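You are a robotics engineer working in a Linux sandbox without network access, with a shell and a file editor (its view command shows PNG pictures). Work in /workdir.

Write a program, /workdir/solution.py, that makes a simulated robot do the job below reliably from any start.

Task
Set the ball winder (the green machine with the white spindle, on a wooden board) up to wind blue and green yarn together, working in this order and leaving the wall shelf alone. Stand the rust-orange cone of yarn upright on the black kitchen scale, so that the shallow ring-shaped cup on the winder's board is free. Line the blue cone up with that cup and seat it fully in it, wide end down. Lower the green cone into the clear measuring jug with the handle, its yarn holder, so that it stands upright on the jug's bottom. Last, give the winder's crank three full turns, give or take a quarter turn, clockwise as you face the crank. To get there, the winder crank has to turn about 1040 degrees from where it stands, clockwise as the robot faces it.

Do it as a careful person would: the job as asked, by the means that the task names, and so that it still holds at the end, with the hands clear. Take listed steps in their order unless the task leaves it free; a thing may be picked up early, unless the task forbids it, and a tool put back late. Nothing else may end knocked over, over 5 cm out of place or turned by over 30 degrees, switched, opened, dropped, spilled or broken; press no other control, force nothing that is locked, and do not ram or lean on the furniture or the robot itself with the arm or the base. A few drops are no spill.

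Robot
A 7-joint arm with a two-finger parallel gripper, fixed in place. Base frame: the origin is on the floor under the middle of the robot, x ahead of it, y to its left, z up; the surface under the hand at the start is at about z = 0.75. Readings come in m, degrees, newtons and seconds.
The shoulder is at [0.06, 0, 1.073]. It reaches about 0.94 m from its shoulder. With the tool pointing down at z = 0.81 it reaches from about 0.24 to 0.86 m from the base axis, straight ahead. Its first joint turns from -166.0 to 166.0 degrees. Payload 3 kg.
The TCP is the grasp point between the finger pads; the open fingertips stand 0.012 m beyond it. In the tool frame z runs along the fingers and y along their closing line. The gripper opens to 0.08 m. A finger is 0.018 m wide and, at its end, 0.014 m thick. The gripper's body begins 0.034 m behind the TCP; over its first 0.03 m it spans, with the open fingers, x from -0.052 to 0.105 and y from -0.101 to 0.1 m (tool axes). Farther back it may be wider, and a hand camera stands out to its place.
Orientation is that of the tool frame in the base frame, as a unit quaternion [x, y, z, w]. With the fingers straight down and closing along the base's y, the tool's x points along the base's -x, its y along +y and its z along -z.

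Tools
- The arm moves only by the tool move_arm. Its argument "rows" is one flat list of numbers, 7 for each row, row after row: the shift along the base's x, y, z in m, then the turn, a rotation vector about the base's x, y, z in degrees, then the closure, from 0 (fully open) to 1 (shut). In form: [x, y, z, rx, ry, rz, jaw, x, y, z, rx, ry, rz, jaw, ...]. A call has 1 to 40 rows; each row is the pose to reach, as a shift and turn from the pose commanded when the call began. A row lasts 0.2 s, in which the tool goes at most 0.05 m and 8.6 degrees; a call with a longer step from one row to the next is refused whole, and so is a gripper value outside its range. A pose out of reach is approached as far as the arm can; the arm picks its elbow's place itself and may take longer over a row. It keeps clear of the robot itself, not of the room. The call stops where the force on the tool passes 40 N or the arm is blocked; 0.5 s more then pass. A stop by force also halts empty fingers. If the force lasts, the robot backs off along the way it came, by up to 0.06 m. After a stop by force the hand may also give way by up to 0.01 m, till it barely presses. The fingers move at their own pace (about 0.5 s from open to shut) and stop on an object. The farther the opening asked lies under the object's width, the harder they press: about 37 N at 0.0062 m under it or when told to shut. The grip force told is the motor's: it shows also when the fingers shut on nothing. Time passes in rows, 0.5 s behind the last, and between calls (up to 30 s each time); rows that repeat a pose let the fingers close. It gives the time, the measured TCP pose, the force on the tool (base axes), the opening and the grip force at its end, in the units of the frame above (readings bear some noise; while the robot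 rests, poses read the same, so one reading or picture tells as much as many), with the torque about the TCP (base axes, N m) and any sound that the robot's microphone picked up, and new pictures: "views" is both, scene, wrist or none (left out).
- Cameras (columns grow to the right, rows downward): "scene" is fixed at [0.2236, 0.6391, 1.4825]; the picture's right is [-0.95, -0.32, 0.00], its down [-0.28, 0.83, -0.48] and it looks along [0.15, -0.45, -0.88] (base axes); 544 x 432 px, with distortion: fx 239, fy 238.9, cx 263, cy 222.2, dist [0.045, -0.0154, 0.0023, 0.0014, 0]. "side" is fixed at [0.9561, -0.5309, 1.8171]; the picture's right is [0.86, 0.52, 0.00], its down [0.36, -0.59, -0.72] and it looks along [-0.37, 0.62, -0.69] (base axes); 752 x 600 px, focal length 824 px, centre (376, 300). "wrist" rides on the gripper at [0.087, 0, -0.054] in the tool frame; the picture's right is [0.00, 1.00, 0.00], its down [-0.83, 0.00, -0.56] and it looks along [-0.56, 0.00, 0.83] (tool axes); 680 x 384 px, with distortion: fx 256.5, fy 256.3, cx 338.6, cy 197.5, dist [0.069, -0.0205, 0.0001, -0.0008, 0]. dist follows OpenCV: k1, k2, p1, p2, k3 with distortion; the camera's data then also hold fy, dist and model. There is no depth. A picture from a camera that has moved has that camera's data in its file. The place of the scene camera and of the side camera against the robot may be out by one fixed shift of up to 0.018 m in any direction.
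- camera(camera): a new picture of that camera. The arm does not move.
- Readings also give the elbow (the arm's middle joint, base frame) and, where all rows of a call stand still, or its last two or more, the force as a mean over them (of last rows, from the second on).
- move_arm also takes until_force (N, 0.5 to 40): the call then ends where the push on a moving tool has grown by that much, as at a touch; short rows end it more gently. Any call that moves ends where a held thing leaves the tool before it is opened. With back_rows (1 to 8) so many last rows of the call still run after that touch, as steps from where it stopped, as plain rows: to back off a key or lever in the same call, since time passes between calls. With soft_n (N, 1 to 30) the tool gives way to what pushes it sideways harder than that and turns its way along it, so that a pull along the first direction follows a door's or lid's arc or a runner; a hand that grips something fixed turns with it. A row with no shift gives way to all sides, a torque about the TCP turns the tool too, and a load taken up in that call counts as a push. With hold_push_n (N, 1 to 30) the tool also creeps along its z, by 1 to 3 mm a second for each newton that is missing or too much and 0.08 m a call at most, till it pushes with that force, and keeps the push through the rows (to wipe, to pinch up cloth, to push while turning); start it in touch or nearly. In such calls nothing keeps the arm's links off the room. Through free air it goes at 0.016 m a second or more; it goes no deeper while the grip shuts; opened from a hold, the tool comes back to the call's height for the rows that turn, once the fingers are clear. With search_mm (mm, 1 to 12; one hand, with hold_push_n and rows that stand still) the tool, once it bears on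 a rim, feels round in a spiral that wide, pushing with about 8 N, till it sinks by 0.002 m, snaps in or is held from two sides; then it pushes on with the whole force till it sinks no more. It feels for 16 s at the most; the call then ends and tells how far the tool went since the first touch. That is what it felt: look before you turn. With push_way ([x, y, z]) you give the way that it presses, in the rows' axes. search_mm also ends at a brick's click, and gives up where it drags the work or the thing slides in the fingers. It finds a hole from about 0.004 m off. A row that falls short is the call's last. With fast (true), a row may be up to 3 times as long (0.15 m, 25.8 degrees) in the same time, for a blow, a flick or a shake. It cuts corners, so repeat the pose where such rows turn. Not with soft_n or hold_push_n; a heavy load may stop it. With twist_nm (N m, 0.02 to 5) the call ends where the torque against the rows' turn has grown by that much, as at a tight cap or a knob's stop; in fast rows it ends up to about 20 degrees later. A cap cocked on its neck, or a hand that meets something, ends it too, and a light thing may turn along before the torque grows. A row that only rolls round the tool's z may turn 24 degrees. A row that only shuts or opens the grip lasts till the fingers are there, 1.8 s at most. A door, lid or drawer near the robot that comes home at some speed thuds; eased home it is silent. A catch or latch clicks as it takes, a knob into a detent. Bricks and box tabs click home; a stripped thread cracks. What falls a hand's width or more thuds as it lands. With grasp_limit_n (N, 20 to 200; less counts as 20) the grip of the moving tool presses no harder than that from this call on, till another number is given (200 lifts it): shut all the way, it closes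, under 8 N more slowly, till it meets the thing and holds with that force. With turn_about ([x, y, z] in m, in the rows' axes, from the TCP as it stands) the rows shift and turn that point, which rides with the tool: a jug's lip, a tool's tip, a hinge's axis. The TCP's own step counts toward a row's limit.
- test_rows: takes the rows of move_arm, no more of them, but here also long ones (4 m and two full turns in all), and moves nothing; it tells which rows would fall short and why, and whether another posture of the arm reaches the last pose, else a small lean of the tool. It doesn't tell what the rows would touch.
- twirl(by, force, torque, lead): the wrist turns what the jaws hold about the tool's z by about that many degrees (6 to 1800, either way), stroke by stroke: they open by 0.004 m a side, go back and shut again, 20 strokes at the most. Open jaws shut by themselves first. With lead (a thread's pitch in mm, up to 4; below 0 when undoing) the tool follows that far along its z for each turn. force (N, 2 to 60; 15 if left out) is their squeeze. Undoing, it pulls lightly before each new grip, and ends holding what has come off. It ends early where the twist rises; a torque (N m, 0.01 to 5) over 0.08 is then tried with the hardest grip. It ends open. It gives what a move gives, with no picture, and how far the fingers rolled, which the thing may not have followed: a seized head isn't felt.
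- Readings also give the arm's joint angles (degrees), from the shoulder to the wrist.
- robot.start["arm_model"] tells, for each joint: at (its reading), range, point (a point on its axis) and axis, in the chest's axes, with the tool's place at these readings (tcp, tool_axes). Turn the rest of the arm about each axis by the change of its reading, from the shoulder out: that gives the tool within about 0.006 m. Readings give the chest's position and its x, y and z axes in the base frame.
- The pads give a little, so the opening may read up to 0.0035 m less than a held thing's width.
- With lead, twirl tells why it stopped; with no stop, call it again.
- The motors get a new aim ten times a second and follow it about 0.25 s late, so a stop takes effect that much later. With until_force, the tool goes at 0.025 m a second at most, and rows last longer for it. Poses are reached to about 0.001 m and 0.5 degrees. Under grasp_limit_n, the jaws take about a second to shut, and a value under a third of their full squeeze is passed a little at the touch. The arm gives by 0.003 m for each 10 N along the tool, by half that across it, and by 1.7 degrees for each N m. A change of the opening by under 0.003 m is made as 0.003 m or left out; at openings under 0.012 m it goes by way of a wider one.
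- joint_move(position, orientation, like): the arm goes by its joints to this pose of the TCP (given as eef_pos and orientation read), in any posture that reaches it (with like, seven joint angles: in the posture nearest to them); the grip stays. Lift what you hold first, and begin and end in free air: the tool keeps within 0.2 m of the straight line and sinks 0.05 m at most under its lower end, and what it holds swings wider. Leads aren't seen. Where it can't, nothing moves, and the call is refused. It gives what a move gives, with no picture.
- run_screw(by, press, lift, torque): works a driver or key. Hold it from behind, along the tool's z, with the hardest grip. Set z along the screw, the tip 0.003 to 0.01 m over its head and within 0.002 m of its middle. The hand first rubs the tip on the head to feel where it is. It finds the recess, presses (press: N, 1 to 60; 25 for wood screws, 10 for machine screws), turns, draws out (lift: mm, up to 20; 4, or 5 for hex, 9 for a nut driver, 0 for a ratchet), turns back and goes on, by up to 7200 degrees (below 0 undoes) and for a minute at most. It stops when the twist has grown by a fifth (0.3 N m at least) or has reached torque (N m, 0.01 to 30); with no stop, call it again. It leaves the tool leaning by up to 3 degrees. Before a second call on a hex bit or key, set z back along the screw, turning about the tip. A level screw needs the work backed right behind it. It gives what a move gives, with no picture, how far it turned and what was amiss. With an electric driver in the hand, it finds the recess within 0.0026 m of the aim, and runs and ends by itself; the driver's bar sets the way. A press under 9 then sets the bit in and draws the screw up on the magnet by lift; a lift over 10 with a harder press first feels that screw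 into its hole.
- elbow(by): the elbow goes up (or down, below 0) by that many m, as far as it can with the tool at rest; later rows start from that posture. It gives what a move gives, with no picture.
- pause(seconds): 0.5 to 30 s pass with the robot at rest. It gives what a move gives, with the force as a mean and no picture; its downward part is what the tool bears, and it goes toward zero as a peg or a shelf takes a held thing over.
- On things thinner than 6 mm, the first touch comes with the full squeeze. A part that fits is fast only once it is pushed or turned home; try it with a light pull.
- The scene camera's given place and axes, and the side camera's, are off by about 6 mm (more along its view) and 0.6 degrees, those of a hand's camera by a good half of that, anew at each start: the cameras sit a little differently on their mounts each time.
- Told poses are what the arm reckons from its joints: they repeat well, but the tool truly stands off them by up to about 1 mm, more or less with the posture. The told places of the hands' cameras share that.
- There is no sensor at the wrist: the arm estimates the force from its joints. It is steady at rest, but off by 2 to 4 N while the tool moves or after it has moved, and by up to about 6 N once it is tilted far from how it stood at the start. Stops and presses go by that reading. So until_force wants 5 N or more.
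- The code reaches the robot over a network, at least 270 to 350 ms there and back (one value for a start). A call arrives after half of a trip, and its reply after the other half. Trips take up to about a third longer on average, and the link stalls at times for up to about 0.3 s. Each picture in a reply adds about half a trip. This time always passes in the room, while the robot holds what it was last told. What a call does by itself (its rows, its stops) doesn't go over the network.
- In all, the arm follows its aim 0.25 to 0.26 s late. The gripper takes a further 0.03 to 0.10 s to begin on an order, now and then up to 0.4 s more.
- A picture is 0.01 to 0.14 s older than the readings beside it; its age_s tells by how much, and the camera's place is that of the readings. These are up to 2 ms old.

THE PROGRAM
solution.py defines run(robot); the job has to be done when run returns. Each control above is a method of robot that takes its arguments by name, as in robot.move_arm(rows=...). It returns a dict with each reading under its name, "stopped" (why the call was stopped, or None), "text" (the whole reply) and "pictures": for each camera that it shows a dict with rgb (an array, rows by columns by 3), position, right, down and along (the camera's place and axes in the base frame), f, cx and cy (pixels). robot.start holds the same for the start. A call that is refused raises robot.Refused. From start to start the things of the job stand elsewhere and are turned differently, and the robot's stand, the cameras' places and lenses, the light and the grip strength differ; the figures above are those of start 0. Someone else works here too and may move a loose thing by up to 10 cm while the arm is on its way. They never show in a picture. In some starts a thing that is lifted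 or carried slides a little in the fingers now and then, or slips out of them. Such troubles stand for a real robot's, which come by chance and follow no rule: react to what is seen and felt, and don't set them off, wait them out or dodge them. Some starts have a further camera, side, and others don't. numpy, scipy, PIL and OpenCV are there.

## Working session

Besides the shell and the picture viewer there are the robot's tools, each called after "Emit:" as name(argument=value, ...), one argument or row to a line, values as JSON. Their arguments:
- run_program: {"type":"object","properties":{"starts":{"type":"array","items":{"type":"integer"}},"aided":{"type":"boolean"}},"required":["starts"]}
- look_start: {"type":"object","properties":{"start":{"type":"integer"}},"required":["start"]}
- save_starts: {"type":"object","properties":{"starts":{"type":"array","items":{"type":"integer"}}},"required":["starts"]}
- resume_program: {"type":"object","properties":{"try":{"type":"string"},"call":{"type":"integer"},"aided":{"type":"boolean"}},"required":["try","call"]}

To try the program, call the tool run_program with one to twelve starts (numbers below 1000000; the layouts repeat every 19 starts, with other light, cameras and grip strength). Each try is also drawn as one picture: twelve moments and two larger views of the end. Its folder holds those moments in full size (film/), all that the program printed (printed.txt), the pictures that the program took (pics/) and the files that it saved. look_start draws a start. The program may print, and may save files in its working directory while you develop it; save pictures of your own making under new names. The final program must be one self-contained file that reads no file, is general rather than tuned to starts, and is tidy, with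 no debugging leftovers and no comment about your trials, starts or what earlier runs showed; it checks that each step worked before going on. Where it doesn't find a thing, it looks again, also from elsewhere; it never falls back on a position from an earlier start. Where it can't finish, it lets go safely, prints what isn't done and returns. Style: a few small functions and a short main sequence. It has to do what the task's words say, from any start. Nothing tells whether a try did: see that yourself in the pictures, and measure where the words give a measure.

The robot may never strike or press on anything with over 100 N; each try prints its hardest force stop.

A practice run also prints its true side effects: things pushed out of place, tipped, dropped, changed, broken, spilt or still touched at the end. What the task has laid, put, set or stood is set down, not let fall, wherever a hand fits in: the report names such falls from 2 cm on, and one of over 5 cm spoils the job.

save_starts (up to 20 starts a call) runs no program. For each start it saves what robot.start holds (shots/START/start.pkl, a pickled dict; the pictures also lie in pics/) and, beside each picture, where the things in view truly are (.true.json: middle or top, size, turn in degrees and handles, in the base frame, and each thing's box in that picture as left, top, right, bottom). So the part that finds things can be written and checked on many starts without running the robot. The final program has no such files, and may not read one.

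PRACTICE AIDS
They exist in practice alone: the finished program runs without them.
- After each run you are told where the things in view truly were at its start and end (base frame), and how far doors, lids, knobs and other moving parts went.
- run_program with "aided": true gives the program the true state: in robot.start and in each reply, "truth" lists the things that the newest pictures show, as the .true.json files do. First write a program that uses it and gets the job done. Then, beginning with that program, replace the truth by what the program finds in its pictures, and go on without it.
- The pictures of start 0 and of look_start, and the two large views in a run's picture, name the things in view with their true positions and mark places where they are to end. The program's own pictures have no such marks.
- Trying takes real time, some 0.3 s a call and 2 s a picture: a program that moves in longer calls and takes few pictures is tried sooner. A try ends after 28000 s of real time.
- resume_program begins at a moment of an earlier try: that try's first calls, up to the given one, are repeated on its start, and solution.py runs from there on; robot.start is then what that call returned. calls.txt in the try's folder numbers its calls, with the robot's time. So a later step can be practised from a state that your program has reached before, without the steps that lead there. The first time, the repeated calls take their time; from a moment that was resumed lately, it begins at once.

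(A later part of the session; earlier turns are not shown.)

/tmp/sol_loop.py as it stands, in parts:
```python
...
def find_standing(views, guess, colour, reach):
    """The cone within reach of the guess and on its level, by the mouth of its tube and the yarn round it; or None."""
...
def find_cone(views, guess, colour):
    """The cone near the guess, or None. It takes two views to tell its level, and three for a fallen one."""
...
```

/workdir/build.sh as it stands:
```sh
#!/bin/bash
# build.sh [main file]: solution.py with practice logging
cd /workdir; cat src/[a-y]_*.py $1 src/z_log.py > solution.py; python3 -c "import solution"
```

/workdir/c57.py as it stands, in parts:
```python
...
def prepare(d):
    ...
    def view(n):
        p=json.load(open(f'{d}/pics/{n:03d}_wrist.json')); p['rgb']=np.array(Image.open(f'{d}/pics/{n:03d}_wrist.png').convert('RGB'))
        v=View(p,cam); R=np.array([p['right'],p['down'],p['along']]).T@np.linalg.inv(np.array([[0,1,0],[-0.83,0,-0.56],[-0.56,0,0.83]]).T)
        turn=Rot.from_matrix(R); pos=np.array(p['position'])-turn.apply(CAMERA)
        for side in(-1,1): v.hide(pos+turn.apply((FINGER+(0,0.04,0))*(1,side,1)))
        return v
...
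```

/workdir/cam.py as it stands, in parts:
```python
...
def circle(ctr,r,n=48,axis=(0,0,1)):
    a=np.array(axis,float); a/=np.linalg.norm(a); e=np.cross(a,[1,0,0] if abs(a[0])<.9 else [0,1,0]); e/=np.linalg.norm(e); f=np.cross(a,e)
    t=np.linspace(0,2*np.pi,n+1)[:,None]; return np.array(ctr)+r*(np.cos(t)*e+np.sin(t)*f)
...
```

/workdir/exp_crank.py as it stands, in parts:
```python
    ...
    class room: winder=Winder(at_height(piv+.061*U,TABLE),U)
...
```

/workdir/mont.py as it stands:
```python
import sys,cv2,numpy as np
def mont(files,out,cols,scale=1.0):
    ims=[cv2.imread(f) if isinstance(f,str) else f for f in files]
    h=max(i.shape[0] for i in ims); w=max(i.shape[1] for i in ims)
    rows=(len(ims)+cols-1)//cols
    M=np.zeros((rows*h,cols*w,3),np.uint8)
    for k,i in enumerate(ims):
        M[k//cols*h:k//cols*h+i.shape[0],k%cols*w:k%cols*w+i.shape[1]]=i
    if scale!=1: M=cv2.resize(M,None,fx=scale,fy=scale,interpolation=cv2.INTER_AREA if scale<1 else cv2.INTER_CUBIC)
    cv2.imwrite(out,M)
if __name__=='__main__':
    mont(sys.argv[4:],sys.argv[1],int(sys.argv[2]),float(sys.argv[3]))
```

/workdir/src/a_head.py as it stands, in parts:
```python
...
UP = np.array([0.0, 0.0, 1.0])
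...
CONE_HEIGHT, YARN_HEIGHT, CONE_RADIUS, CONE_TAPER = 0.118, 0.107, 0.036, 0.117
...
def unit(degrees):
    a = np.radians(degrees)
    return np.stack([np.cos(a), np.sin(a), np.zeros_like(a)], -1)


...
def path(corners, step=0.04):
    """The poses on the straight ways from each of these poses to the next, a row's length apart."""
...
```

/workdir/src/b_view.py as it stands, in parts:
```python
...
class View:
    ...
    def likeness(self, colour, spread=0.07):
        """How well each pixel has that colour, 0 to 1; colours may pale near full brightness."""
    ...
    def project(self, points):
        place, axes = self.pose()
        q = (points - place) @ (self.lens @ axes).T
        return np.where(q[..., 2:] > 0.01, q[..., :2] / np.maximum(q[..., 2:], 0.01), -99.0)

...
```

Emit:
run_program(
  starts=[30021,30022,30023,30024,30025,30026,30027,30028,30029,30030],
)

```text
start 30021: the program ran to its end; ended at 417 s after 189 calls; force stops 0; side effects: none; picture: runs/059_start30021/film.png
truly, at the start (base frame, m): cone of yarn middle [0.357, -0.824, 0.825], turned -135.0 degrees; kitchen scale pan top [0.628, -0.303, 0.768], turned -135.0 degrees; cone of yarn middle [0.091, -0.494, 0.809], turned -35.0 degrees; cone cup of the ball winder top [0.357, -0.824, 0.766], turned -135.0 degrees; cone of yarn middle [0.114, -0.285, 0.809], turned 128.0 degrees; dye jug top [0.365, -0.12, 0.754], turned 91.0 degrees; winder crank middle [0.161, -0.654, 0.83], turned to 40.0 degrees (shut 0.0, open 360.0); counter key middle [0.235, -0.543, 0.807], slid to -0.0 (shut 0.0, open 0.005); number wheel middle [0.248, -0.525, 0.777], turned to -0.0 degrees (shut 0.0, open 360.0); row counter middle [0.247, -0.53, 0.775], turned -135.0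 degrees; winder spindle middle [0.251, -0.718, 0.838], turned to 200.0 degrees (shut 0.0, open 360.0); stirring stick middle [0.398, -0.684, 1.235], turned -135.0 degrees; index card middle [0.414, -0.385, 0.75], turned -135.0 degrees; weaving comb middle [0.368, -0.636, 0.755], turned -135.0 degrees
truly, at the end (base frame, m): cone of yarn middle [0.627, -0.304, 0.827], turned -103.0 degrees; kitchen scale pan top [0.628, -0.303, 0.768], turned -135.0 degrees; cone of yarn middle [0.358, -0.824, 0.825], turned 5.0 degrees; cone cup of the ball winder top [0.357, -0.824, 0.766], turned -135.0 degrees; cone of yarn middle [0.366, -0.119, 0.813], turned 136.0 degrees; dye jug top [0.365, -0.12, 0.754], turned 91.0 degrees; winder crank middle [0.168, -0.646, 0.836], turned to 1095.5 degrees (shut 0.0, open 360.0); winder spindle middle [0.251, -0.718, 0.838], turned to 5477.6 degrees (shut 0.0, open 360.0); counter key middle [0.235, -0.543, 0.807], slid to -0.0 (shut 0.0, open 0.005); lap loom middle [0.106, -0.898, 0.767], turned -135.0 degrees; row counter middle [0.247, -0.53, 0.775], turned -135.0 degrees; number wheel middle [0.248, -0.525, 0.777], turned to -0.0 degrees (shut 0.0, open 360.0); yellow weft row middle [0.115, -0.907, 0.781], slid to 0.06 (shut 0.0, open 0.09); weaving comb middle [0.368, -0.636, 0.755], turned -135.0 degrees; stirring stick middle [0.398, -0.684, 1.235], turned -135.0 degrees; rubber stamp middle [0.481, -0.608, 0.789], turned -135.0 degrees
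truly, parts that move: winder crank turns from 0 (shut) to 360 (open) degrees: 40 at the start, 40 to 1095.5 on the way, 1095.5 at the end; counter key slides from 0 (shut) to 5 (open) mm: -0 at the start, -0 to -0 on the way, -0 at the end; number wheel turns from 0 (shut) to 360 (open) degrees: -0 at the start, -0 to -0 on the way, -0 at the end; winder spindle turns from 0 (shut) to 360 (open) degrees: 200 at the start, 200 to 5477.6 on the way, 5477.6 at the end; kitchen scale tare button slides from 0 (shut) to 2 (open) mm: -0 at the start, -0 to -0 on the way, -0 at the end; mister trigger turns from 0 (shut) to 20 (open) degrees: -0 at the start, -0 to -0 on the way, -0 at the end; carder feed roller turns from 0 (shut) to 360 (open) degrees: 0 at the start, 0 to 0 on the way, 0 at the end; yellow weft row slides from 0 (shut) to 90 (open) mm: 60 at the start, 60 to 60 on the way, 60 at the end
done: rust cone onto the scale
done: blue cone into the cup
done: green cone into the jug
done: three turns of the crank

start 30022: the program ran to its end; ended at 463 s after 201 calls; force stops 0; side effects: none; picture: runs/059_start30022/film.png
truly, at the start (base frame, m): cone of yarn middle [0.935, -0.08, 0.825], turned -90.0 degrees; kitchen scale pan top [0.758, 0.48, 0.768], turned -90.0 degrees; cone of yarn middle [0.417, 0.212, 0.809], turned 18.0 degrees; cone cup of the ball winder top [0.935, -0.08, 0.766], turned -90.0 degrees; cone of yarn middle [0.576, 0.181, 0.809], turned -54.0 degrees; dye jug top [0.484, 0.454, 0.754], turned 176.0 degrees; winder crank middle [0.676, -0.099, 0.83], turned to 40.0 degrees (shut 0.0, open 360.0); measuring jug middle [0.469, 0.455, 0.822], turned 176.0 degrees; counter key middle [0.65, 0.032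, 0.807], slid to -0.0 (shut 0.0, open 0.005); index card middle [0.665, 0.27, 0.75], turned -90.0 degrees; number wheel middle [0.646, 0.054, 0.777], turned to -0.0 degrees (shut 0.0, open 360.0)
truly, at the end (base frame, m): cone of yarn middle [0.782, 0.492, 0.827], turned -34.0 degrees; kitchen scale pan top [0.758, 0.48, 0.768], turned -90.0 degrees; cone of yarn middle [0.935, -0.079, 0.825], turned -129.0 degrees; cone cup of the ball winder top [0.935, -0.08, 0.766], turned -90.0 degrees; cone of yarn middle [0.485, 0.454, 0.813], turned -48.0 degrees; winder crank middle [0.676, -0.09, 0.836], turned to 1099.4 degrees (shut 0.0, open 360.0); winder spindle middle [0.785, -0.08, 0.838], turned to 5497.2 degrees (shut 0.0, open 360.0); counter key middle [0.65, 0.032, 0.807], slid to -0.0 (shut 0.0, open 0.005); lap loom middle [0.81, -0.31, 0.767], turned -90.0 degrees; row counter middle [0.65, 0.05, 0.775], turned -90.0 degrees; number wheel middle [0.646, 0.054, 0.777], turned to -0.0 degrees (shut 0.0, open 360.0); yellow weft row middle [0.822, -0.31, 0.781], slid to 0.06 (shut 0.0, open 0.09); stirring stick middle [0.865, 0.047, 1.235], turned -90.0 degrees; weaving comb middle [0.81, 0.06, 0.755], turned -90.0 degrees; tape measure middle [0.94, -0.1, 1.263], turned -90.0 degrees; rubber stamp middle [0.87, 0.16, 0.789], turned -90.0 degrees
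truly, parts that move: winder crank turns from 0 (shut) to 360 (open) degrees: 40 at the start, 40 to 1099.4 on the way, 1099.4 at the end; counter key slides from 0 (shut) to 5 (open) mm: -0 at the start, -0 to -0 on the way, -0 at the end; number wheel turns from 0 (shut) to 360 (open) degrees: -0 at the start, -0 to -0 on the way, -0 at the end; kitchen scale tare button slides from 0 (shut) to 2 (open) mm: -0 at the start, -0 to -0 on the way, -0 at the end; winder spindle turns from 0 (shut) to 360 (open) degrees: 200 at the start, 200 to 5497.2 on the way, 5497.2 at the end; mister trigger turns from 0 (shut) to 20 (open) degrees: -0 at the start, -0 to -0 on the way, -0 at the end; yellow weft row slides from 0 (shut) to 90 (open) mm: 60 at the start, 60 to 60 on the way, 60 at the end; carder feed roller turns from 0 (shut) to 360 (open) degrees: 0 at the start, 0 to 0 on the way, 0 at the end
the rust cone slipped out of the fingers
done: rust cone onto the scale
done: blue cone into the cup
done: green cone into the jug
done: three turns of the crank

start 30023: the program ran to its end; ended at 440 s after 192 calls; force stops 0; side effects: none; picture: runs/059_start30023/film.png
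truly, at the start (base frame, m): cone of yarn middle [0.859, 0.393, 0.825], turned -45.0 degrees; kitchen scale pan top [0.338, 0.663, 0.768], turned -45.0 degrees; cone of yarn middle [0.535, 0.161, 0.809], turned 79.0 degrees; cone cup of the ball winder top [0.859, 0.393, 0.766], turned -45.0 degrees; cone of yarn middle [0.295, 0.212, 0.809], turned -111.0 degrees; dye jug top [0.157, 0.416, 0.754], turned -132.0 degrees; winder crank middle [0.689, 0.196, 0.83], turned to 40.0 degrees (shut 0.0, open 360.0); counter key middle [0.578, 0.27, 0.807], slid to -0.0 (shut 0.0, open 0.005); number wheel middle [0.56, 0.283, 0.777], turned to -0.0 degrees (shut 0.0, open 360.0); row counter middle [0.566, 0.283, 0.775], turned -45.0 degrees
truly, at the end (base frame, m): cone of yarn middle [0.338, 0.663, 0.827], turned -64.0 degrees; kitchen scale pan top [0.338, 0.663, 0.768], turned -45.0 degrees; cone of yarn middle [0.859, 0.394, 0.825], turned 166.0 degrees; cone cup of the ball winder top [0.859, 0.393, 0.766], turned -45.0 degrees; cone of yarn middle [0.157, 0.416, 0.813], turned -76.0 degrees; winder crank middle [0.682, 0.203, 0.836], turned to 1098.1 degrees (shut 0.0, open 360.0); winder spindle middle [0.753, 0.287, 0.838], turned to 5490.4 degrees (shut 0.0, open 360.0); counter key middle [0.578, 0.27, 0.807], slid to -0.0 (shut 0.0, open 0.005); lap loom middle [0.933, 0.142, 0.767], turned -45.0 degrees; row counter middle [0.566, 0.283, 0.775], turned -45.0 degrees; number wheel middle [0.56, 0.283, 0.777], turned to -0.0 degrees (shut 0.0, open 360.0); yellow weft row middle [0.942, 0.151, 0.781], slid to 0.06 (shut 0.0, open 0.09); weaving comb middle [0.672, 0.403, 0.755], turned -45.0 degrees; stirring stick middle [0.719, 0.433, 1.235], turned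 -45.0 degrees; folded calico middle [0.993, -0.11, 0.755], its own corners [[0.883, -0.09, 0.753], [1.009, -0.218, 0.754], [1.015, -0.215, 0.759], [0.887, -0.089, 0.759]], 54% lying open; rubber stamp middle [0.643, 0.516, 0.789], turned -45.0 degrees
truly, parts that move: winder crank turns from 0 (shut) to 360 (open) degrees: 40 at the start, 40 to 1098.1 on the way, 1098.1 at the end; counter key slides from 0 (shut) to 5 (open) mm: -0 at the start, -0 to -0 on the way, -0 at the end; number wheel turns from 0 (shut) to 360 (open) degrees: -0 at the start, -0 to -0 on the way, -0 at the end; kitchen scale tare button slides from 0 (shut) to 2 (open) mm: -0 at the start, -0 to -0 on the way, -0 at the end; winder spindle turns from 0 (shut) to 360 (open) degrees: 200 at the start, 200 to 5490.4 on the way, 5490.4 at the end; mister trigger turns from 0 (shut) to 20 (open) degrees: -0 at the start, -0 to -0 on the way, -0 at the end; yellow weft row slides from 0 (shut) to 90 (open) mm: 60 at the start, 60 to 60 on the way, 60 at the end; button box lid turns from 0 (shut) to 100 (open) degrees: -0 at the start, -0 to -0 on the way, -0 at the end
done: rust cone onto the scale
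done: blue cone into the cup
the green cone slipped out of the fingers
the green cone slipped out of the fingers
done: green cone into the jug
done: three turns of the crank

start 30024: the program ran to its end; ended at 413 s after 182 calls; force stops 0; side effects: none; picture: runs/059_start30024/film.png
truly, at the start (base frame, m): cone of yarn middle [0.788, 0.463, 0.825], turned -45.0 degrees; kitchen scale pan top [0.267, 0.734, 0.768], turned -45.0 degrees; cone of yarn middle [0.532, 0.221, 0.809], turned -147.0 degrees; cone cup of the ball winder top [0.788, 0.463, 0.766], turned -45.0 degrees; cone of yarn middle [0.112, 0.357, 0.809], turned 154.0 degrees; dye jug top [0.271, 0.424, 0.754], turned -70.0 degrees; winder crank middle [0.619, 0.267, 0.83], turned to 40.0 degrees (shut 0.0, open 360.0); measuring jug middle [0.276, 0.41, 0.822], turned -70.0 degrees; stirring stick middle [0.649, 0.504, 1.235], turned -45.0 degrees; counter key middle [0.508, 0.341, 0.807], slid to -0.0 (shut 0.0, open 0.005); number wheel middle [0.489, 0.354, 0.777], turned to -0.0 degrees (shut 0.0, open 360.0); row counter middle [0.495, 0.354, 0.775], turned -45.0 degrees; index card middle [0.35, 0.52, 0.75], turned -45.0 degrees; wooden button box middle [0.7, 0.601, 1.25], turned -45.0 degrees; glass storage jar middle [0.566, 0.707, 1.312], turned -45.0 degrees; winder spindle middle [0.682, 0.357, 0.838], turned to 200.0 degrees (shut 0.0, open 360.0)
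truly, at the end (base frame, m): cone of yarn middle [0.27, 0.732, 0.827], turned -57.0 degrees; kitchen scale pan top [0.267, 0.734, 0.768], turned -45.0 degrees; cone of yarn middle [0.786, 0.463, 0.825], turned 13.0 degrees; cone cup of the ball winder top [0.788, 0.463, 0.766], turned -45.0 degrees; cone of yarn middle [0.271, 0.423, 0.813], turned 75.0 degrees; dye jug top [0.271, 0.424, 0.754], turned -70.0 degrees; winder crank middle [0.614, 0.272, 0.835], turned to 1103.8 degrees (shut 0.0, open 360.0); winder spindle middle [0.682, 0.357, 0.838], turned to 5519.0 degrees (shut 0.0, open 360.0); counter key middle [0.508, 0.341, 0.807], slid to -0.0 (shut 0.0, open 0.005); lap loom middle [0.863, 0.212, 0.767], turned -45.0 degrees; row counter middle [0.495, 0.354, 0.775], turned -45.0 degrees; number wheel middle [0.489, 0.354, 0.777], turned to -0.0 degrees (shut 0.0, open 360.0); yellow weft row middle [0.872, 0.221, 0.781], slid to 0.06 (shut 0.0, open 0.09); stirring stick middle [0.649, 0.504, 1.235], turned -45.0 degrees; weaving comb middle [0.601, 0.474, 0.755], turned -45.0 degrees; tape measure middle [0.806, 0.452, 1.263], turned -45.0 degrees
truly, parts that move: winder crank turns from 0 (shut) to 360 (open) degrees: 40 at the start, 40 to 1103.8 on the way, 1103.8 at the end; counter key slides from 0 (shut) to 5 (open) mm: -0 at the start, -0 to -0 on the way, -0 at the end; number wheel turns from 0 (shut) to 360 (open) degrees: -0 at the start, -0 to -0 on the way, -0 at the end; winder spindle turns from 0 (shut) to 360 (open) degrees: 200 at the start, 200 to 5519 on the way, 5519 at the end; kitchen scale tare button slides from 0 (shut) to 2 (open) mm: -0 at the start, -0 to -0 on the way, -0 at the end; mister trigger turns from 0 (shut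) to 20 (open) degrees: -0 at the start, -0 to -0 on the way, -0 at the end; button box lid turns from 0 (shut) to 100 (open) degrees: -0 at the start, -0 to -0 on the way, -0 at the end; yellow weft row slides from 0 (shut) to 90 (open) mm: 60 at the start, 60 to 60 on the way, 60 at the end
done: rust cone onto the scale
the blue cone slipped out of the fingers
done: blue cone into the cup
done: green cone into the jug
done: three turns of the crank

start 30025: the program ran to its end; ended at 382 s after 172 calls; force stops 0; side effects: none; picture: runs/059_start30025/film.png
truly, at the start (base frame, m): cone of yarn middle [0.859, 0.392, 0.825], turned -45.0 degrees; kitchen scale pan top [0.338, 0.663, 0.768], turned -45.0 degrees; cone of yarn middle [0.444, 0.044, 0.809], turned -115.0 degrees; cone cup of the ball winder top [0.859, 0.392, 0.766], turned -45.0 degrees; cone of yarn middle [0.371, 0.244, 0.809], turned 52.0 degrees; dye jug top [0.233, 0.316, 0.754], turned 172.0 degrees; winder crank middle [0.689, 0.196, 0.83], turned to 40.0 degrees (shut 0.0, open 360.0); measuring jug middle [0.218, 0.318, 0.822], turned 172.0 degrees; sponge middle [0.021, 0.502, 0.766]; kitchen scale tare button middle [0.303, 0.551, 0.769], slid to -0.0 (shut 0.0, open 0.002); index card middle [0.421, 0.449, 0.75], turned -45.0 degrees
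truly, at the end (base frame, m): cone of yarn middle [0.339, 0.664, 0.827], turned -64.0 degrees; kitchen scale pan top [0.338, 0.663, 0.768], turned -45.0 degrees; cone of yarn middle [0.861, 0.391, 0.825], turned 44.0 degrees; cone cup of the ball winder top [0.859, 0.392, 0.766], turned -45.0 degrees; cone of yarn middle [0.235, 0.314, 0.813], turned -116.0 degrees; dye jug top [0.233, 0.316, 0.754], turned 172.0 degrees; winder crank middle [0.682, 0.203, 0.836], turned to 1096.4 degrees (shut 0.0, open 360.0); winder spindle middle [0.753, 0.286, 0.838], turned to 5482.0 degrees (shut 0.0, open 360.0); counter key middle [0.578, 0.27, 0.807], slid to -0.0 (shut 0.0, open 0.005); lap loom middle [0.933, 0.141, 0.767], turned -45.0 degrees; row counter middle [0.566, 0.283, 0.775], turned -45.0 degrees; number wheel middle [0.56, 0.283, 0.777], turned to -0.0 degrees (shut 0.0, open 360.0); yellow weft row middle [0.942, 0.15, 0.781], slid to 0.06 (shut 0.0, open 0.09); weaving comb middle [0.672, 0.403, 0.755], turned -45.0 degrees; stirring stick middle [0.719, 0.433, 1.235], turned -45.0 degrees; folded calico middle [0.993, -0.11, 0.755], its own corners [[0.883, -0.09, 0.753], [1.009, -0.219, 0.754], [1.015, -0.216, 0.759], [0.887, -0.089, 0.759]], 54% lying open
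truly, parts that move: winder crank turns from 0 (shut) to 360 (open) degrees: 40 at the start, 40 to 1096.4 on the way, 1096.4 at the end; kitchen scale tare button slides from 0 (shut) to 2 (open) mm: -0 at the start, -0 to -0 on the way, -0 at the end; counter key slides from 0 (shut) to 5 (open) mm: -0 at the start, -0 to -0 on the way, -0 at the end; number wheel turns from 0 (shut) to 360 (open) degrees: -0 at the start, -0 to -0 on the way, -0 at the end; winder spindle turns from 0 (shut) to 360 (open) degrees: 200 at the start, 200 to 5482 on the way, 5482 at the end; button box lid turns from 0 (shut) to 100 (open) degrees: -0 at the start, -0 to -0 on the way, -0 at the end; mister trigger turns from 0 (shut) to 20 (open) degrees: -0 at the start, -0 to -0 on the way, -0 at the end; carder feed roller turns from 0 (shut) to 360 (open) degrees: 0 at the start, 0 to 0 on the way, 0 at the end
done: rust cone onto the scale
done: blue cone into the cup
done: green cone into the jug
done: three turns of the crank

start 30026: the program ran to its end; ended at 386 s after 173 calls; force stops 0; side effects: none; picture: runs/059_start30026/film.png
truly, at the start (base frame, m): cone of yarn middle [0.835, 0.02, 0.825], turned -90.0 degrees; kitchen scale pan top [0.658, 0.58, 0.768], turned -90.0 degrees; cone of yarn middle [0.41, 0.221, 0.809], turned -132.0 degrees; cone cup of the ball winder top [0.835, 0.02, 0.766], turned -90.0 degrees; cone of yarn middle [0.359, 0.334, 0.809], turned 143.0 degrees; dye jug top [0.399, 0.549, 0.754], turned 173.0 degrees; winder crank middle [0.576, 0.001, 0.83], turned to 40.0 degrees (shut 0.0, open 360.0); counter key middle [0.55, 0.132, 0.807], slid to -0.0 (shut 0.0, open 0.005); number wheel middle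 [0.546, 0.154, 0.777], turned to -0.0 degrees (shut 0.0, open 360.0); row counter middle [0.55, 0.15, 0.775], turned -90.0 degrees; stirring stick middle [0.765, 0.147, 1.235], turned -90.0 degrees; winder spindle middle [0.685, 0.02, 0.838], turned to 200.0 degrees (shut 0.0, open 360.0)
truly, at the end (base frame, m): cone of yarn middle [0.654, 0.58, 0.827], turned -9.0 degrees; kitchen scale pan top [0.658, 0.58, 0.768], turned -90.0 degrees; cone of yarn middle [0.835, 0.019, 0.825], turned -163.0 degrees; cone cup of the ball winder top [0.835, 0.02, 0.766], turned -90.0 degrees; cone of yarn middle [0.398, 0.551, 0.813], turned 84.0 degrees; dye jug top [0.399, 0.549, 0.754], turned 173.0 degrees; winder crank middle [0.576, 0.012, 0.836], turned to 1095.9 degrees (shut 0.0, open 360.0); winder spindle middle [0.685, 0.02, 0.838], turned to 5479.5 degrees (shut 0.0, open 360.0); counter key middle [0.55, 0.132, 0.807], slid to -0.0 (shut 0.0, open 0.005); number wheel middle [0.546, 0.154, 0.777], turned to -0.0 degrees (shut 0.0, open 360.0); row counter middle [0.55, 0.15, 0.775], turned -90.0 degrees; weaving comb middle [0.71, 0.16, 0.755], turned -90.0 degrees; lap loom middle [0.71, -0.21, 0.767], turned -90.0 degrees; yellow weft row middle [0.722, -0.21, 0.781], slid to 0.06 (shut 0.0, open 0.09); stirring stick middle [0.765, 0.147, 1.235], turned -90.0 degrees; rubber stamp middle [0.77, 0.26, 0.789], turned -90.0 degrees
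truly, parts that move: winder crank turns from 0 (shut) to 360 (open) degrees: 40 at the start, 40 to 1095.9 on the way, 1095.9 at the end; counter key slides from 0 (shut) to 5 (open) mm: -0 at the start, -0 to -0 on the way, -0 at the end; number wheel turns from 0 (shut) to 360 (open) degrees: -0 at the start, -0 to -0 on the way, -0 at the end; winder spindle turns from 0 (shut) to 360 (open) degrees: 200 at the start, 200 to 5479.5 on the way, 5479.5 at the end; kitchen scale tare button slides from 0 (shut) to 2 (open) mm: -0 at the start, -0 to -0 on the way, -0 at the end; button box lid turns from 0 (shut) to 100 (open) degrees: -0 at the start, -0 to -0 on the way, -0 at the end; mister trigger turns from 0 (shut) to 20 (open) degrees: -0 at the start, -0 to -0 on the way, -0 at the end; yellow weft row slides from 0 (shut) to 90 (open) mm: 60 at the start, 60 to 60 on the way, 60 at the end
done: rust cone onto the scale
done: blue cone into the cup
done: green cone into the jug
done: three turns of the crank

start 30027: the program ran to its end; ended at 398 s after 177 calls; force stops 0; side effects: none; picture: runs/059_start30027/film.png
truly, at the start (base frame, m): cone of yarn middle [0.859, 0.393, 0.825], turned -45.0 degrees; kitchen scale pan top [0.338, 0.663, 0.768], turned -45.0 degrees; cone of yarn middle [0.568, 0.15, 0.809], turned 86.0 degrees; cone cup of the ball winder top [0.859, 0.393, 0.766], turned -45.0 degrees; cone of yarn middle [0.349, 0.299, 0.809], turned -86.0 degrees; dye jug top [0.158, 0.408, 0.754], turned -6.0 degrees; winder crank middle [0.689, 0.196, 0.83], turned to 40.0 degrees (shut 0.0, open 360.0); measuring jug middle [0.172, 0.407, 0.822], turned -6.0 degrees; kitchen scale tare button middle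 [0.303, 0.551, 0.769], slid to -0.0 (shut 0.0, open 0.002); index card middle [0.421, 0.449, 0.75], turned -45.0 degrees; sponge middle [0.021, 0.502, 0.766]; kitchen scale middle [0.325, 0.651, 0.759], turned -45.0 degrees
truly, at the end (base frame, m): cone of yarn middle [0.336, 0.663, 0.827], turned -64.0 degrees; kitchen scale pan top [0.338, 0.663, 0.768], turned -45.0 degrees; cone of yarn middle [0.859, 0.394, 0.825], turned 165.0 degrees; cone cup of the ball winder top [0.859, 0.393, 0.766], turned -45.0 degrees; cone of yarn middle [0.154, 0.408, 0.813], turned -176.0 degrees; dye jug top [0.157, 0.409, 0.754], turned -6.0 degrees; winder crank middle [0.681, 0.204, 0.836], turned to 1094.4 degrees (shut 0.0, open 360.0); winder spindle middle [0.753, 0.287, 0.838], turned to 5472.0 degrees (shut 0.0, open 360.0); counter key middle [0.578, 0.27, 0.807], slid to -0.0 (shut 0.0, open 0.005); lap loom middle [0.933, 0.142, 0.767], turned -45.0 degrees; row counter middle [0.566, 0.283, 0.775], turned -45.0 degrees; number wheel middle [0.56, 0.283, 0.777], turned to -0.0 degrees (shut 0.0, open 360.0); yellow weft row middle [0.942, 0.151, 0.781], slid to 0.06 (shut 0.0, open 0.09); weaving comb middle [0.672, 0.403, 0.755], turned -45.0 degrees; stirring stick middle [0.719, 0.433, 1.235], turned -45.0 degrees; folded calico middle [0.993, -0.11, 0.755], its own corners [[0.883, -0.09, 0.753], [1.009, -0.218, 0.754], [1.015, -0.215, 0.759], [0.887, -0.089, 0.759]], 54% lying open
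truly, parts that move: winder crank turns from 0 (shut) to 360 (open) degrees: 40 at the start, 40 to 1094.4 on the way, 1094.4 at the end; kitchen scale tare button slides from 0 (shut) to 2 (open) mm: -0 at the start, -0 to -0 on the way, -0 at the end; counter key slides from 0 (shut) to 5 (open) mm: -0 at the start, -0 to -0 on the way, -0 at the end; mister trigger turns from 0 (shut) to 20 (open) degrees: -0 at the start, -0 to -0 on the way, -0 at the end; number wheel turns from 0 (shut) to 360 (open) degrees: -0 at the start, -0 to -0 on the way, -0 at the end; winder spindle turns from 0 (shut) to 360 (open) degrees: 200 at the start, 200 to 5472 on the way, 5472 at the end; yellow weft row slides from 0 (shut) to 90 (open) mm: 60 at the start, 60 to 60 on the way, 60 at the end; button box lid turns from 0 (shut) to 100 (open) degrees: -0 at the start, -0 to -0 on the way, -0 at the end
done: rust cone onto the scale
done: blue cone into the cup
done: green cone into the jug
done: three turns of the crank

start 30028: the program ran to its end; ended at 513 s after 235 calls; force stops 0; side effects: none; picture: runs/059_start30028/film.png
truly, at the start (base frame, m): cone of yarn middle [0.718, 0.534, 0.825], turned -45.0 degrees; kitchen scale pan top [0.196, 0.805, 0.768], turned -45.0 degrees; cone of yarn middle [0.39, 0.289, 0.809], turned 174.0 degrees; cone cup of the ball winder top [0.718, 0.534, 0.766], turned -45.0 degrees; cone of yarn middle [0.143, 0.369, 0.809], turned -23.0 degrees; dye jug top [0.01, 0.544, 0.754], turned 63.0 degrees; winder crank middle [0.548, 0.338, 0.83], turned to 40.0 degrees (shut 0.0, open 360.0); counter key middle [0.437, 0.412, 0.807], slid to -0.0 (shut 0.0, open 0.005); measuring jug middle [0.017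, 0.557, 0.822], turned 63.0 degrees; stirring stick middle [0.578, 0.575, 1.235], turned -45.0 degrees; number wheel middle [0.418, 0.425, 0.777], turned to -0.0 degrees (shut 0.0, open 360.0); row counter middle [0.424, 0.424, 0.775], turned -45.0 degrees; index card middle [0.279, 0.591, 0.75], turned -45.0 degrees
truly, at the end (base frame, m): cone of yarn middle [0.199, 0.803, 0.827], turned -54.0 degrees; kitchen scale pan top [0.196, 0.805, 0.768], turned -45.0 degrees; cone of yarn middle [0.717, 0.535, 0.825], turned -108.0 degrees; cone cup of the ball winder top [0.718, 0.534, 0.766], turned -45.0 degrees; cone of yarn middle [0.012, 0.542, 0.813], turned -75.0 degrees; dye jug top [0.01, 0.544, 0.754], turned 63.0 degrees; winder crank middle [0.54, 0.345, 0.836], turned to 1096.0 degrees (shut 0.0, open 360.0); winder spindle middle [0.611, 0.428, 0.838], turned to 5479.9 degrees (shut 0.0, open 360.0); counter key middle [0.437, 0.412, 0.807], slid to -0.0 (shut 0.0, open 0.005); lap loom middle [0.792, 0.283, 0.767], turned -45.0 degrees; row counter middle [0.424, 0.424, 0.775], turned -45.0 degrees; number wheel middle [0.418, 0.425, 0.777], turned to -0.0 degrees (shut 0.0, open 360.0); yellow weft row middle [0.801, 0.292, 0.781], slid to 0.06 (shut 0.0, open 0.09); stirring stick middle [0.578, 0.575, 1.235], turned -45.0 degrees; weaving comb middle [0.53, 0.545, 0.755], turned -45.0 degrees; rubber stamp middle [0.502, 0.658, 0.789], turned -45.0 degrees
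truly, parts that move: winder crank turns from 0 (shut) to 360 (open) degrees: 40 at the start, 40 to 1096 on the way, 1096 at the end; counter key slides from 0 (shut) to 5 (open) mm: -0 at the start, -0 to -0 on the way, -0 at the end; number wheel turns from 0 (shut) to 360 (open) degrees: -0 at the start, -0 to -0 on the way, -0 at the end; kitchen scale tare button slides from 0 (shut) to 2 (open) mm: -0 at the start, -0 to -0 on the way, -0 at the end; winder spindle turns from 0 (shut) to 360 (open) degrees: 200 at the start, 200 to 5479.9 on the way, 5479.9 at the end; button box lid turns from 0 (shut) to 100 (open) degrees: -0 at the start, -0 to -0 on the way, -0 at the end; yellow weft row slides from 0 (shut) to 90 (open) mm: 60 at the start, 60 to 60 on the way, 60 at the end; carder feed roller turns from 0 (shut) to 360 (open) degrees: 0 at the start, 0 to 0 on the way, 0 at the end
done: rust cone onto the scale
done: blue cone into the cup
done: green cone into the jug
done: three turns of the crank

start 30029: the program ran to its end; ended at 403 s after 183 calls; force stops 0; side effects: none; picture: runs/059_start30029/film.png
truly, at the start (base frame, m): cone of yarn middle [0.859, 0.392, 0.825], turned -45.0 degrees; kitchen scale pan top [0.338, 0.663, 0.768], turned -45.0 degrees; cone of yarn middle [0.544, -0.054, 0.809], turned 127.0 degrees; cone cup of the ball winder top [0.859, 0.392, 0.766], turned -45.0 degrees; cone of yarn middle [0.461, 0.113, 0.809], turned -83.0 degrees; dye jug top [0.314, 0.28, 0.754], turned 169.0 degrees; winder crank middle [0.689, 0.196, 0.83], turned to 40.0 degrees (shut 0.0, open 360.0); measuring jug middle [0.3, 0.283, 0.822], turned 169.0 degrees; counter key middle [0.578, 0.27, 0.807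], slid to -0.0 (shut 0.0, open 0.005); number wheel middle [0.56, 0.283, 0.777], turned to -0.0 degrees (shut 0.0, open 360.0); row counter middle [0.566, 0.283, 0.775], turned -45.0 degrees
truly, at the end (base frame, m): cone of yarn middle [0.34, 0.663, 0.827], turned -64.0 degrees; kitchen scale pan top [0.338, 0.663, 0.768], turned -45.0 degrees; cone of yarn middle [0.861, 0.393, 0.825], turned -121.0 degrees; cone cup of the ball winder top [0.859, 0.392, 0.766], turned -45.0 degrees; cone of yarn middle [0.313, 0.282, 0.813], turned -121.0 degrees; dye jug top [0.314, 0.28, 0.754], turned 169.0 degrees; winder crank middle [0.683, 0.202, 0.836], turned to 1100.2 degrees (shut 0.0, open 360.0); winder spindle middle [0.753, 0.286, 0.838], turned to 5501.1 degrees (shut 0.0, open 360.0); counter key middle [0.578, 0.27, 0.807], slid to -0.0 (shut 0.0, open 0.005); lap loom middle [0.933, 0.141, 0.767], turned -45.0 degrees; row counter middle [0.566, 0.283, 0.775], turned -45.0 degrees; number wheel middle [0.56, 0.283, 0.777], turned to -0.0 degrees (shut 0.0, open 360.0); yellow weft row middle [0.942, 0.15, 0.781], slid to 0.06 (shut 0.0, open 0.09); weaving comb middle [0.672, 0.403, 0.755], turned -45.0 degrees; stirring stick middle [0.719, 0.433, 1.235], turned -45.0 degrees; rubber stamp middle [0.643, 0.516, 0.789], turned -45.0 degrees
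truly, parts that move: winder crank turns from 0 (shut) to 360 (open) degrees: 40 at the start, 40 to 1100.2 on the way, 1100.2 at the end; counter key slides from 0 (shut) to 5 (open) mm: -0 at the start, -0 to -0 on the way, -0 at the end; number wheel turns from 0 (shut) to 360 (open) degrees: -0 at the start, -0 to -0 on the way, -0 at the end; kitchen scale tare button slides from 0 (shut) to 2 (open) mm: -0 at the start, -0 to -0 on the way, -0 at the end; mister trigger turns from 0 (shut) to 20 (open) degrees: -0 at the start, -0 to -0 on the way, -0 at the end; winder spindle turns from 0 (shut) to 360 (open) degrees: 200 at the start, 200 to 5501.1 on the way, 5501.1 at the end; carder feed roller turns from 0 (shut) to 360 (open) degrees: 0 at the start, 0 to 0 on the way, 0 at the end; yellow weft row slides from 0 (shut) to 90 (open) mm: 60 at the start, 60 to 60 on the way, 60 at the end
done: rust cone onto the scale
done: blue cone into the cup
done: green cone into the jug
done: three turns of the crank

start 30030: the program ran to its end; ended at 382 s after 171 calls; force stops 0; side effects: none; picture: runs/059_start30030/film.png
truly, at the start (base frame, m): cone of yarn middle [0.885, -0.28, 0.825], turned -90.0 degrees; kitchen scale pan top [0.708, 0.28, 0.768], turned -90.0 degrees; cone of yarn middle [0.347, -0.055, 0.809], turned 167.0 degrees; cone cup of the ball winder top [0.885, -0.28, 0.766], turned -90.0 degrees; cone of yarn middle [0.376, 0.044, 0.809], turned 91.0 degrees; dye jug top [0.358, 0.262, 0.754], turned -99.0 degrees; winder crank middle [0.626, -0.299, 0.83], turned to 40.0 degrees (shut 0.0, open 360.0); index card middle [0.615, 0.07, 0.75], turned -90.0 degrees; measuring jug middle [0.356, 0.248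, 0.822], turned -99.0 degrees; counter key middle [0.6, -0.168, 0.807], slid to -0.0 (shut 0.0, open 0.005); kitchen scale tare button middle [0.604, 0.225, 0.769], slid to -0.0 (shut 0.0, open 0.002); number wheel middle [0.596, -0.146, 0.777], turned to -0.0 degrees (shut 0.0, open 360.0); row counter middle [0.6, -0.15, 0.775], turned -90.0 degrees; ink pad middle [0.76, 0.08, 0.758], turned -90.0 degrees; stirring stick middle [0.815, -0.153, 1.235], turned -90.0 degrees; kitchen scale middle [0.69, 0.28, 0.759], turned -90.0 degrees
truly, at the end (base frame, m): cone of yarn middle [0.709, 0.279, 0.827], turned -57.0 degrees; kitchen scale pan top [0.708, 0.28, 0.768], turned -90.0 degrees; cone of yarn middle [0.884, -0.279, 0.825], turned -31.0 degrees; cone cup of the ball winder top [0.885, -0.28, 0.766], turned -90.0 degrees; cone of yarn middle [0.359, 0.265, 0.813], turned 156.0 degrees; winder crank middle [0.626, -0.287, 0.836], turned to 1094.5 degrees (shut 0.0, open 360.0); winder spindle middle [0.735, -0.28, 0.838], turned to 5472.6 degrees (shut 0.0, open 360.0); counter key middle [0.6, -0.168, 0.807], slid to -0.0 (shut 0.0, open 0.005); lap loom middle [0.76, -0.51, 0.767], turned -90.0 degrees; row counter middle [0.6, -0.15, 0.775], turned -90.0 degrees; number wheel middle [0.596, -0.146, 0.777], turned to -0.0 degrees (shut 0.0, open 360.0); yellow weft row middle [0.772, -0.51, 0.781], slid to 0.06 (shut 0.0, open 0.09); weaving comb middle [0.76, -0.14, 0.755], turned -90.0 degrees; stirring stick middle [0.815, -0.153, 1.235], turned -90.0 degrees; folded calico middle [0.624, -0.73, 0.755], its own corners [[0.561, -0.638, 0.753], [0.559, -0.818, 0.754], [0.565, -0.82, 0.759], [0.564, -0.64, 0.759]], 54% lying open; tape measure middle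 [0.89, -0.3, 1.263], turned -90.0 degrees
truly, parts that move: winder crank turns from 0 (shut) to 360 (open) degrees: 40 at the start, 40 to 1094.5 on the way, 1094.5 at the end; counter key slides from 0 (shut) to 5 (open) mm: -0 at the start, -0 to -0 on the way, -0 at the end; kitchen scale tare button slides from 0 (shut) to 2 (open) mm: -0 at the start, -0 to -0 on the way, -0 at the end; number wheel turns from 0 (shut) to 360 (open) degrees: -0 at the start, -0 to -0 on the way, -0 at the end; winder spindle turns from 0 (shut) to 360 (open) degrees: 200 at the start, 200 to 5472.6 on the way, 5472.6 at the end; button box lid turns from 0 (shut) to 100 (open) degrees: -0 at the start, -0 to -0 on the way, -0 at the end; carder feed roller turns from 0 (shut) to 360 (open) degrees: 0 at the start, 0 to 0 on the way, 0 at the end; carder drum crank turns from 0 (shut) to 360 (open) degrees: 0 at the start, 0 to 0 on the way, 0 at the end
done: rust cone onto the scale
done: blue cone into the cup
done: green cone into the jug
done: three turns of the crank
```

```bash
cd /workdir && awk '{printf "%s:%s%s ", $1, int($2), substr($4,1,1)=="m"?"m":substr($4,1,1)}' runs/059_start30028/calls.txt | cut -c1-1700; echo; awk '{printf "%s:%s%s ", $1, int($2), substr($4,1,1)}' runs/059_start30025/calls.txt | cut -c1-900; python3 - <<'E'
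import cv2
from mont import mont
a=cv2.imread('runs/059_start30028/film.png'); b=cv2.imread('runs/059_start30022/film.png')
mont([a[:600],b[600:]],'pics/m.png',1)
im=cv2.imread('pics/m.png'); cv2.imwrite('pics/m.png',im[:1000])
E
```

```text
1:2j 2:3c 3:5j 4:5c 5:7j 6:7c 7:9j 8:10c 9:12j 10:12c 11:17j 12:20j 13:20c 14:22j 15:22c 16:24j 17:25c 18:40j 19:43m 20:44c 21:49m 22:49c 23:52m 24:53c 25:56m 26:59j 27:61j 28:64m 29:65c 30:69m 31:69c 32:71m 33:81m 34:82c 35:85m 36:87m 37:91m 38:93m 39:93c 40:95m 41:95c 42:98m 43:98c 44:102m 45:105j 46:108m 47:108c 48:112m 49:115j 50:117m 51:117c 52:119m 53:120c 54:123m 55:124c 56:128m 57:128c 58:130m 59:139m 60:140c 61:143m 62:145m 63:149m 64:153m 65:156j 66:159m 67:159c 68:161m 69:162c 70:165m 71:165c 72:169m 73:171j 74:173m 75:173c 76:176m 77:177c 78:179m 79:180c 80:182m 81:185j 82:187j 83:189m 84:189c 85:193m 86:194c 87:197m 88:198c 89:201m 90:201c 91:204m 92:204c 93:207m 94:208c 95:212m 96:212c 97:216m 98:216c 99:219m 100:219c 101:222m 102:222c 103:226m 104:226c 105:230m 106:231c 107:234m 108:235c 109:237m 110:238c 111:240m 112:241c 113:244m 114:245c 115:249m 116:249c 117:253m 118:253c 119:256m 120:257c 121:259m 122:259c 123:263m 124:264c 125:267m 126:268c 127:271m 128:272c 129:275m 130:275c 131:277m 132:278c 133:282m 134:282c 135:286m 136:286c 137:290m 138:290c 139:293m 140:294c 141:296m 142:297c 143:300m 144:301c 145:305m 146:305c 147:309m 148:309c 149:312m 150:312c 151:315m 152:315c 153:319m 154:319c 155:323m 156:323c 157:326m 158:331m 159:331c 160:340m 161:342m 162:346m 163:348m 164:350m 165:351c 166:352m 167:353c 168:355m 169:356c 170:358m 171:360j 172:362m 173:362c 174:365m 175:365c 176:367m 177:369m 178:372j 179:374m 180:379m 181:382m 182:384m 183:387m 184:389m 185:392m 186:394m 187:397m 188:399m 189:402m 190:404m 191:407m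 192:410m 193:413m 194:416m 195:419m 196:420m 197:423m 198:425m 199:428m 200:430m 201:433m 202:435m 203:438m 204:440m 205:442m 206:444m 207:

1:2j 2:3c 3:5j 4:5c 5:7j 6:7c 7:9j 8:9c 9:11j 10:11c 11:15j 12:18j 13:19c 14:21j 15:21c 16:23j 17:23c 18:38j 19:41m 20:41c 21:46m 22:46c 23:49m 24:49c 25:53m 26:55j 27:58m 28:59c 29:63m 30:63c 31:65m 32:75m 33:76c 34:79m 35:81m 36:84m 37:86m 38:87c 39:89m 40:89c 41:91m 42:92c 43:94m 44:97j 45:99j 46:103m 47:103c 48:106m 49:109j 50:110m 51:110c 52:113m 53:113c 54:116m 55:119j 56:122j 57:124m 58:124c 59:128m 60:128c 61:130m 62:141m 63:142m 64:142c 65:146m 66:147m 67:151m 68:155m 69:158j 70:161m 71:162c 72:164m 73:164c 74:167m 75:167c 76:170m 77:173j 78:174m 79:175c 80:177m 81:178c 82:180m 83:180c 84:183m 85:185j 86:187m 87:187c 88:191m 89:191c 90:193m 91:203m 92:203c 93:212m 94:213m 95:217m 96:219m 97:221j 98:222m 99:224m 100:225c 101:226m 102:227c 103:229m 104:229c 105:232m 106:234j 107:237m 108:237c 109:239m 110:240c 111:242m 112:244m 113:247j 114:249m 115:254m 116:257m 117:259m 118:262m
```

View /workdir/pics/m.png

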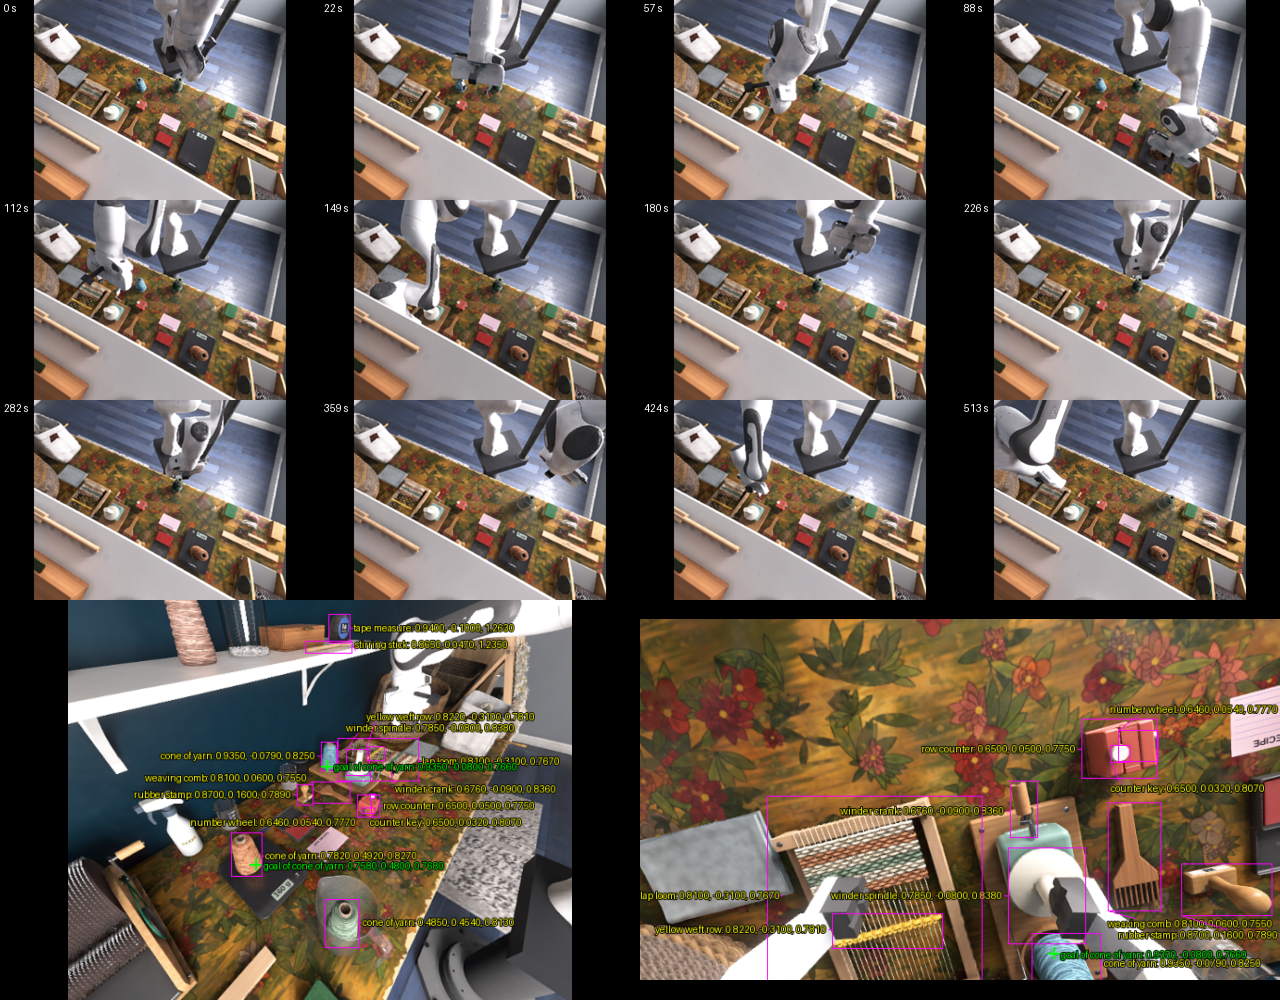

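```bash
cd /workdir && ./build.sh && cat > c64.py <<'E'
from c57 import *
import os
d='runs/059_start30028'; room,view=prepare(d); ns=sorted(int(os.path.basename(x)[:3]) for x in glob.glob(d+'/pics/*_wrist.json'))
calls=[int(l.split()[0]) for l in open(d+'/calls.txt') if 'camera' in l]; pic=dict(zip(calls,ns[1:]))
S.DEBUG=lambda *a:print('     ',a[0],np.round(a[1:],2))
print(room.places['green cone'],view(pic[75]).camera.cast); tiles=[]
for a,b,c in((77,79,84),(88,90,92),(96,98,100)):
    cone=find_cone([view(pic[a]),view(pic[b])],room.places['green cone'],'green'); print(cone)
    v=view(pic[c]); print('  check',find_standing([v],cone.foot,'green',0.009),v.told[0].round(3))
    im=np.uint8(v.rgb[...,::-1]).copy()
    for p in v.project(cone.foot+YARN_HEIGHT*UP+0.019*unit(np.arange(0,360,30.0))): cv2.circle(im,tuple(np.int32(p).tolist()),2,(0,0,255),-1)
    tiles+=[im,cv2.cvtColor(np.uint8(255*v.likeness('green',0.1)*v.seen),cv2.COLOR_GRAY2BGR)]
from mont import mont; mont(tiles[:2],'pics/m.png',2)
E
python3 c64.py
```

```text
[0.14175 0.369   0.75   ] [-0.06673633  0.00112644]
      stand [0.91 0.92]
      stand [0.54 0.71]
      lean [0.94]
Cone(foot=array([0.14175, 0.368  , 0.75   ]), axis=array([0., 0., 1.]))
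      stand [0.82 0.67]
  check Cone(foot=array([0.14075, 0.3705 , 0.75   ]), axis=array([0., 0., 1.])) [0.122 0.283 0.965]
      stand [0.83 0.93]
      stand [0.83 0.84]
      lean [1.03]
Cone(foot=array([0.14175, 0.3675 , 0.766  ]), axis=array([0., 0., 1.]))
      stand [0.76 0.83]
  check Cone(foot=array([0.13425, 0.365  , 0.766  ]), axis=array([0., 0., 1.])) [0.027 0.33  1.103]
      stand [0.62 0.56]
      stand [0.38 0.85]
NoneTraceback (most recent call last):
  File "/workdir/c64.py", line 9, in <module>
    v=view(pic[c]); print('  check',find_standing([v],cone.foot,'green',0.009),v.told[0].round(3))
                                                      ^^^^^^^^^
AttributeError: 'NoneType' object has no attribute 'foot'
```

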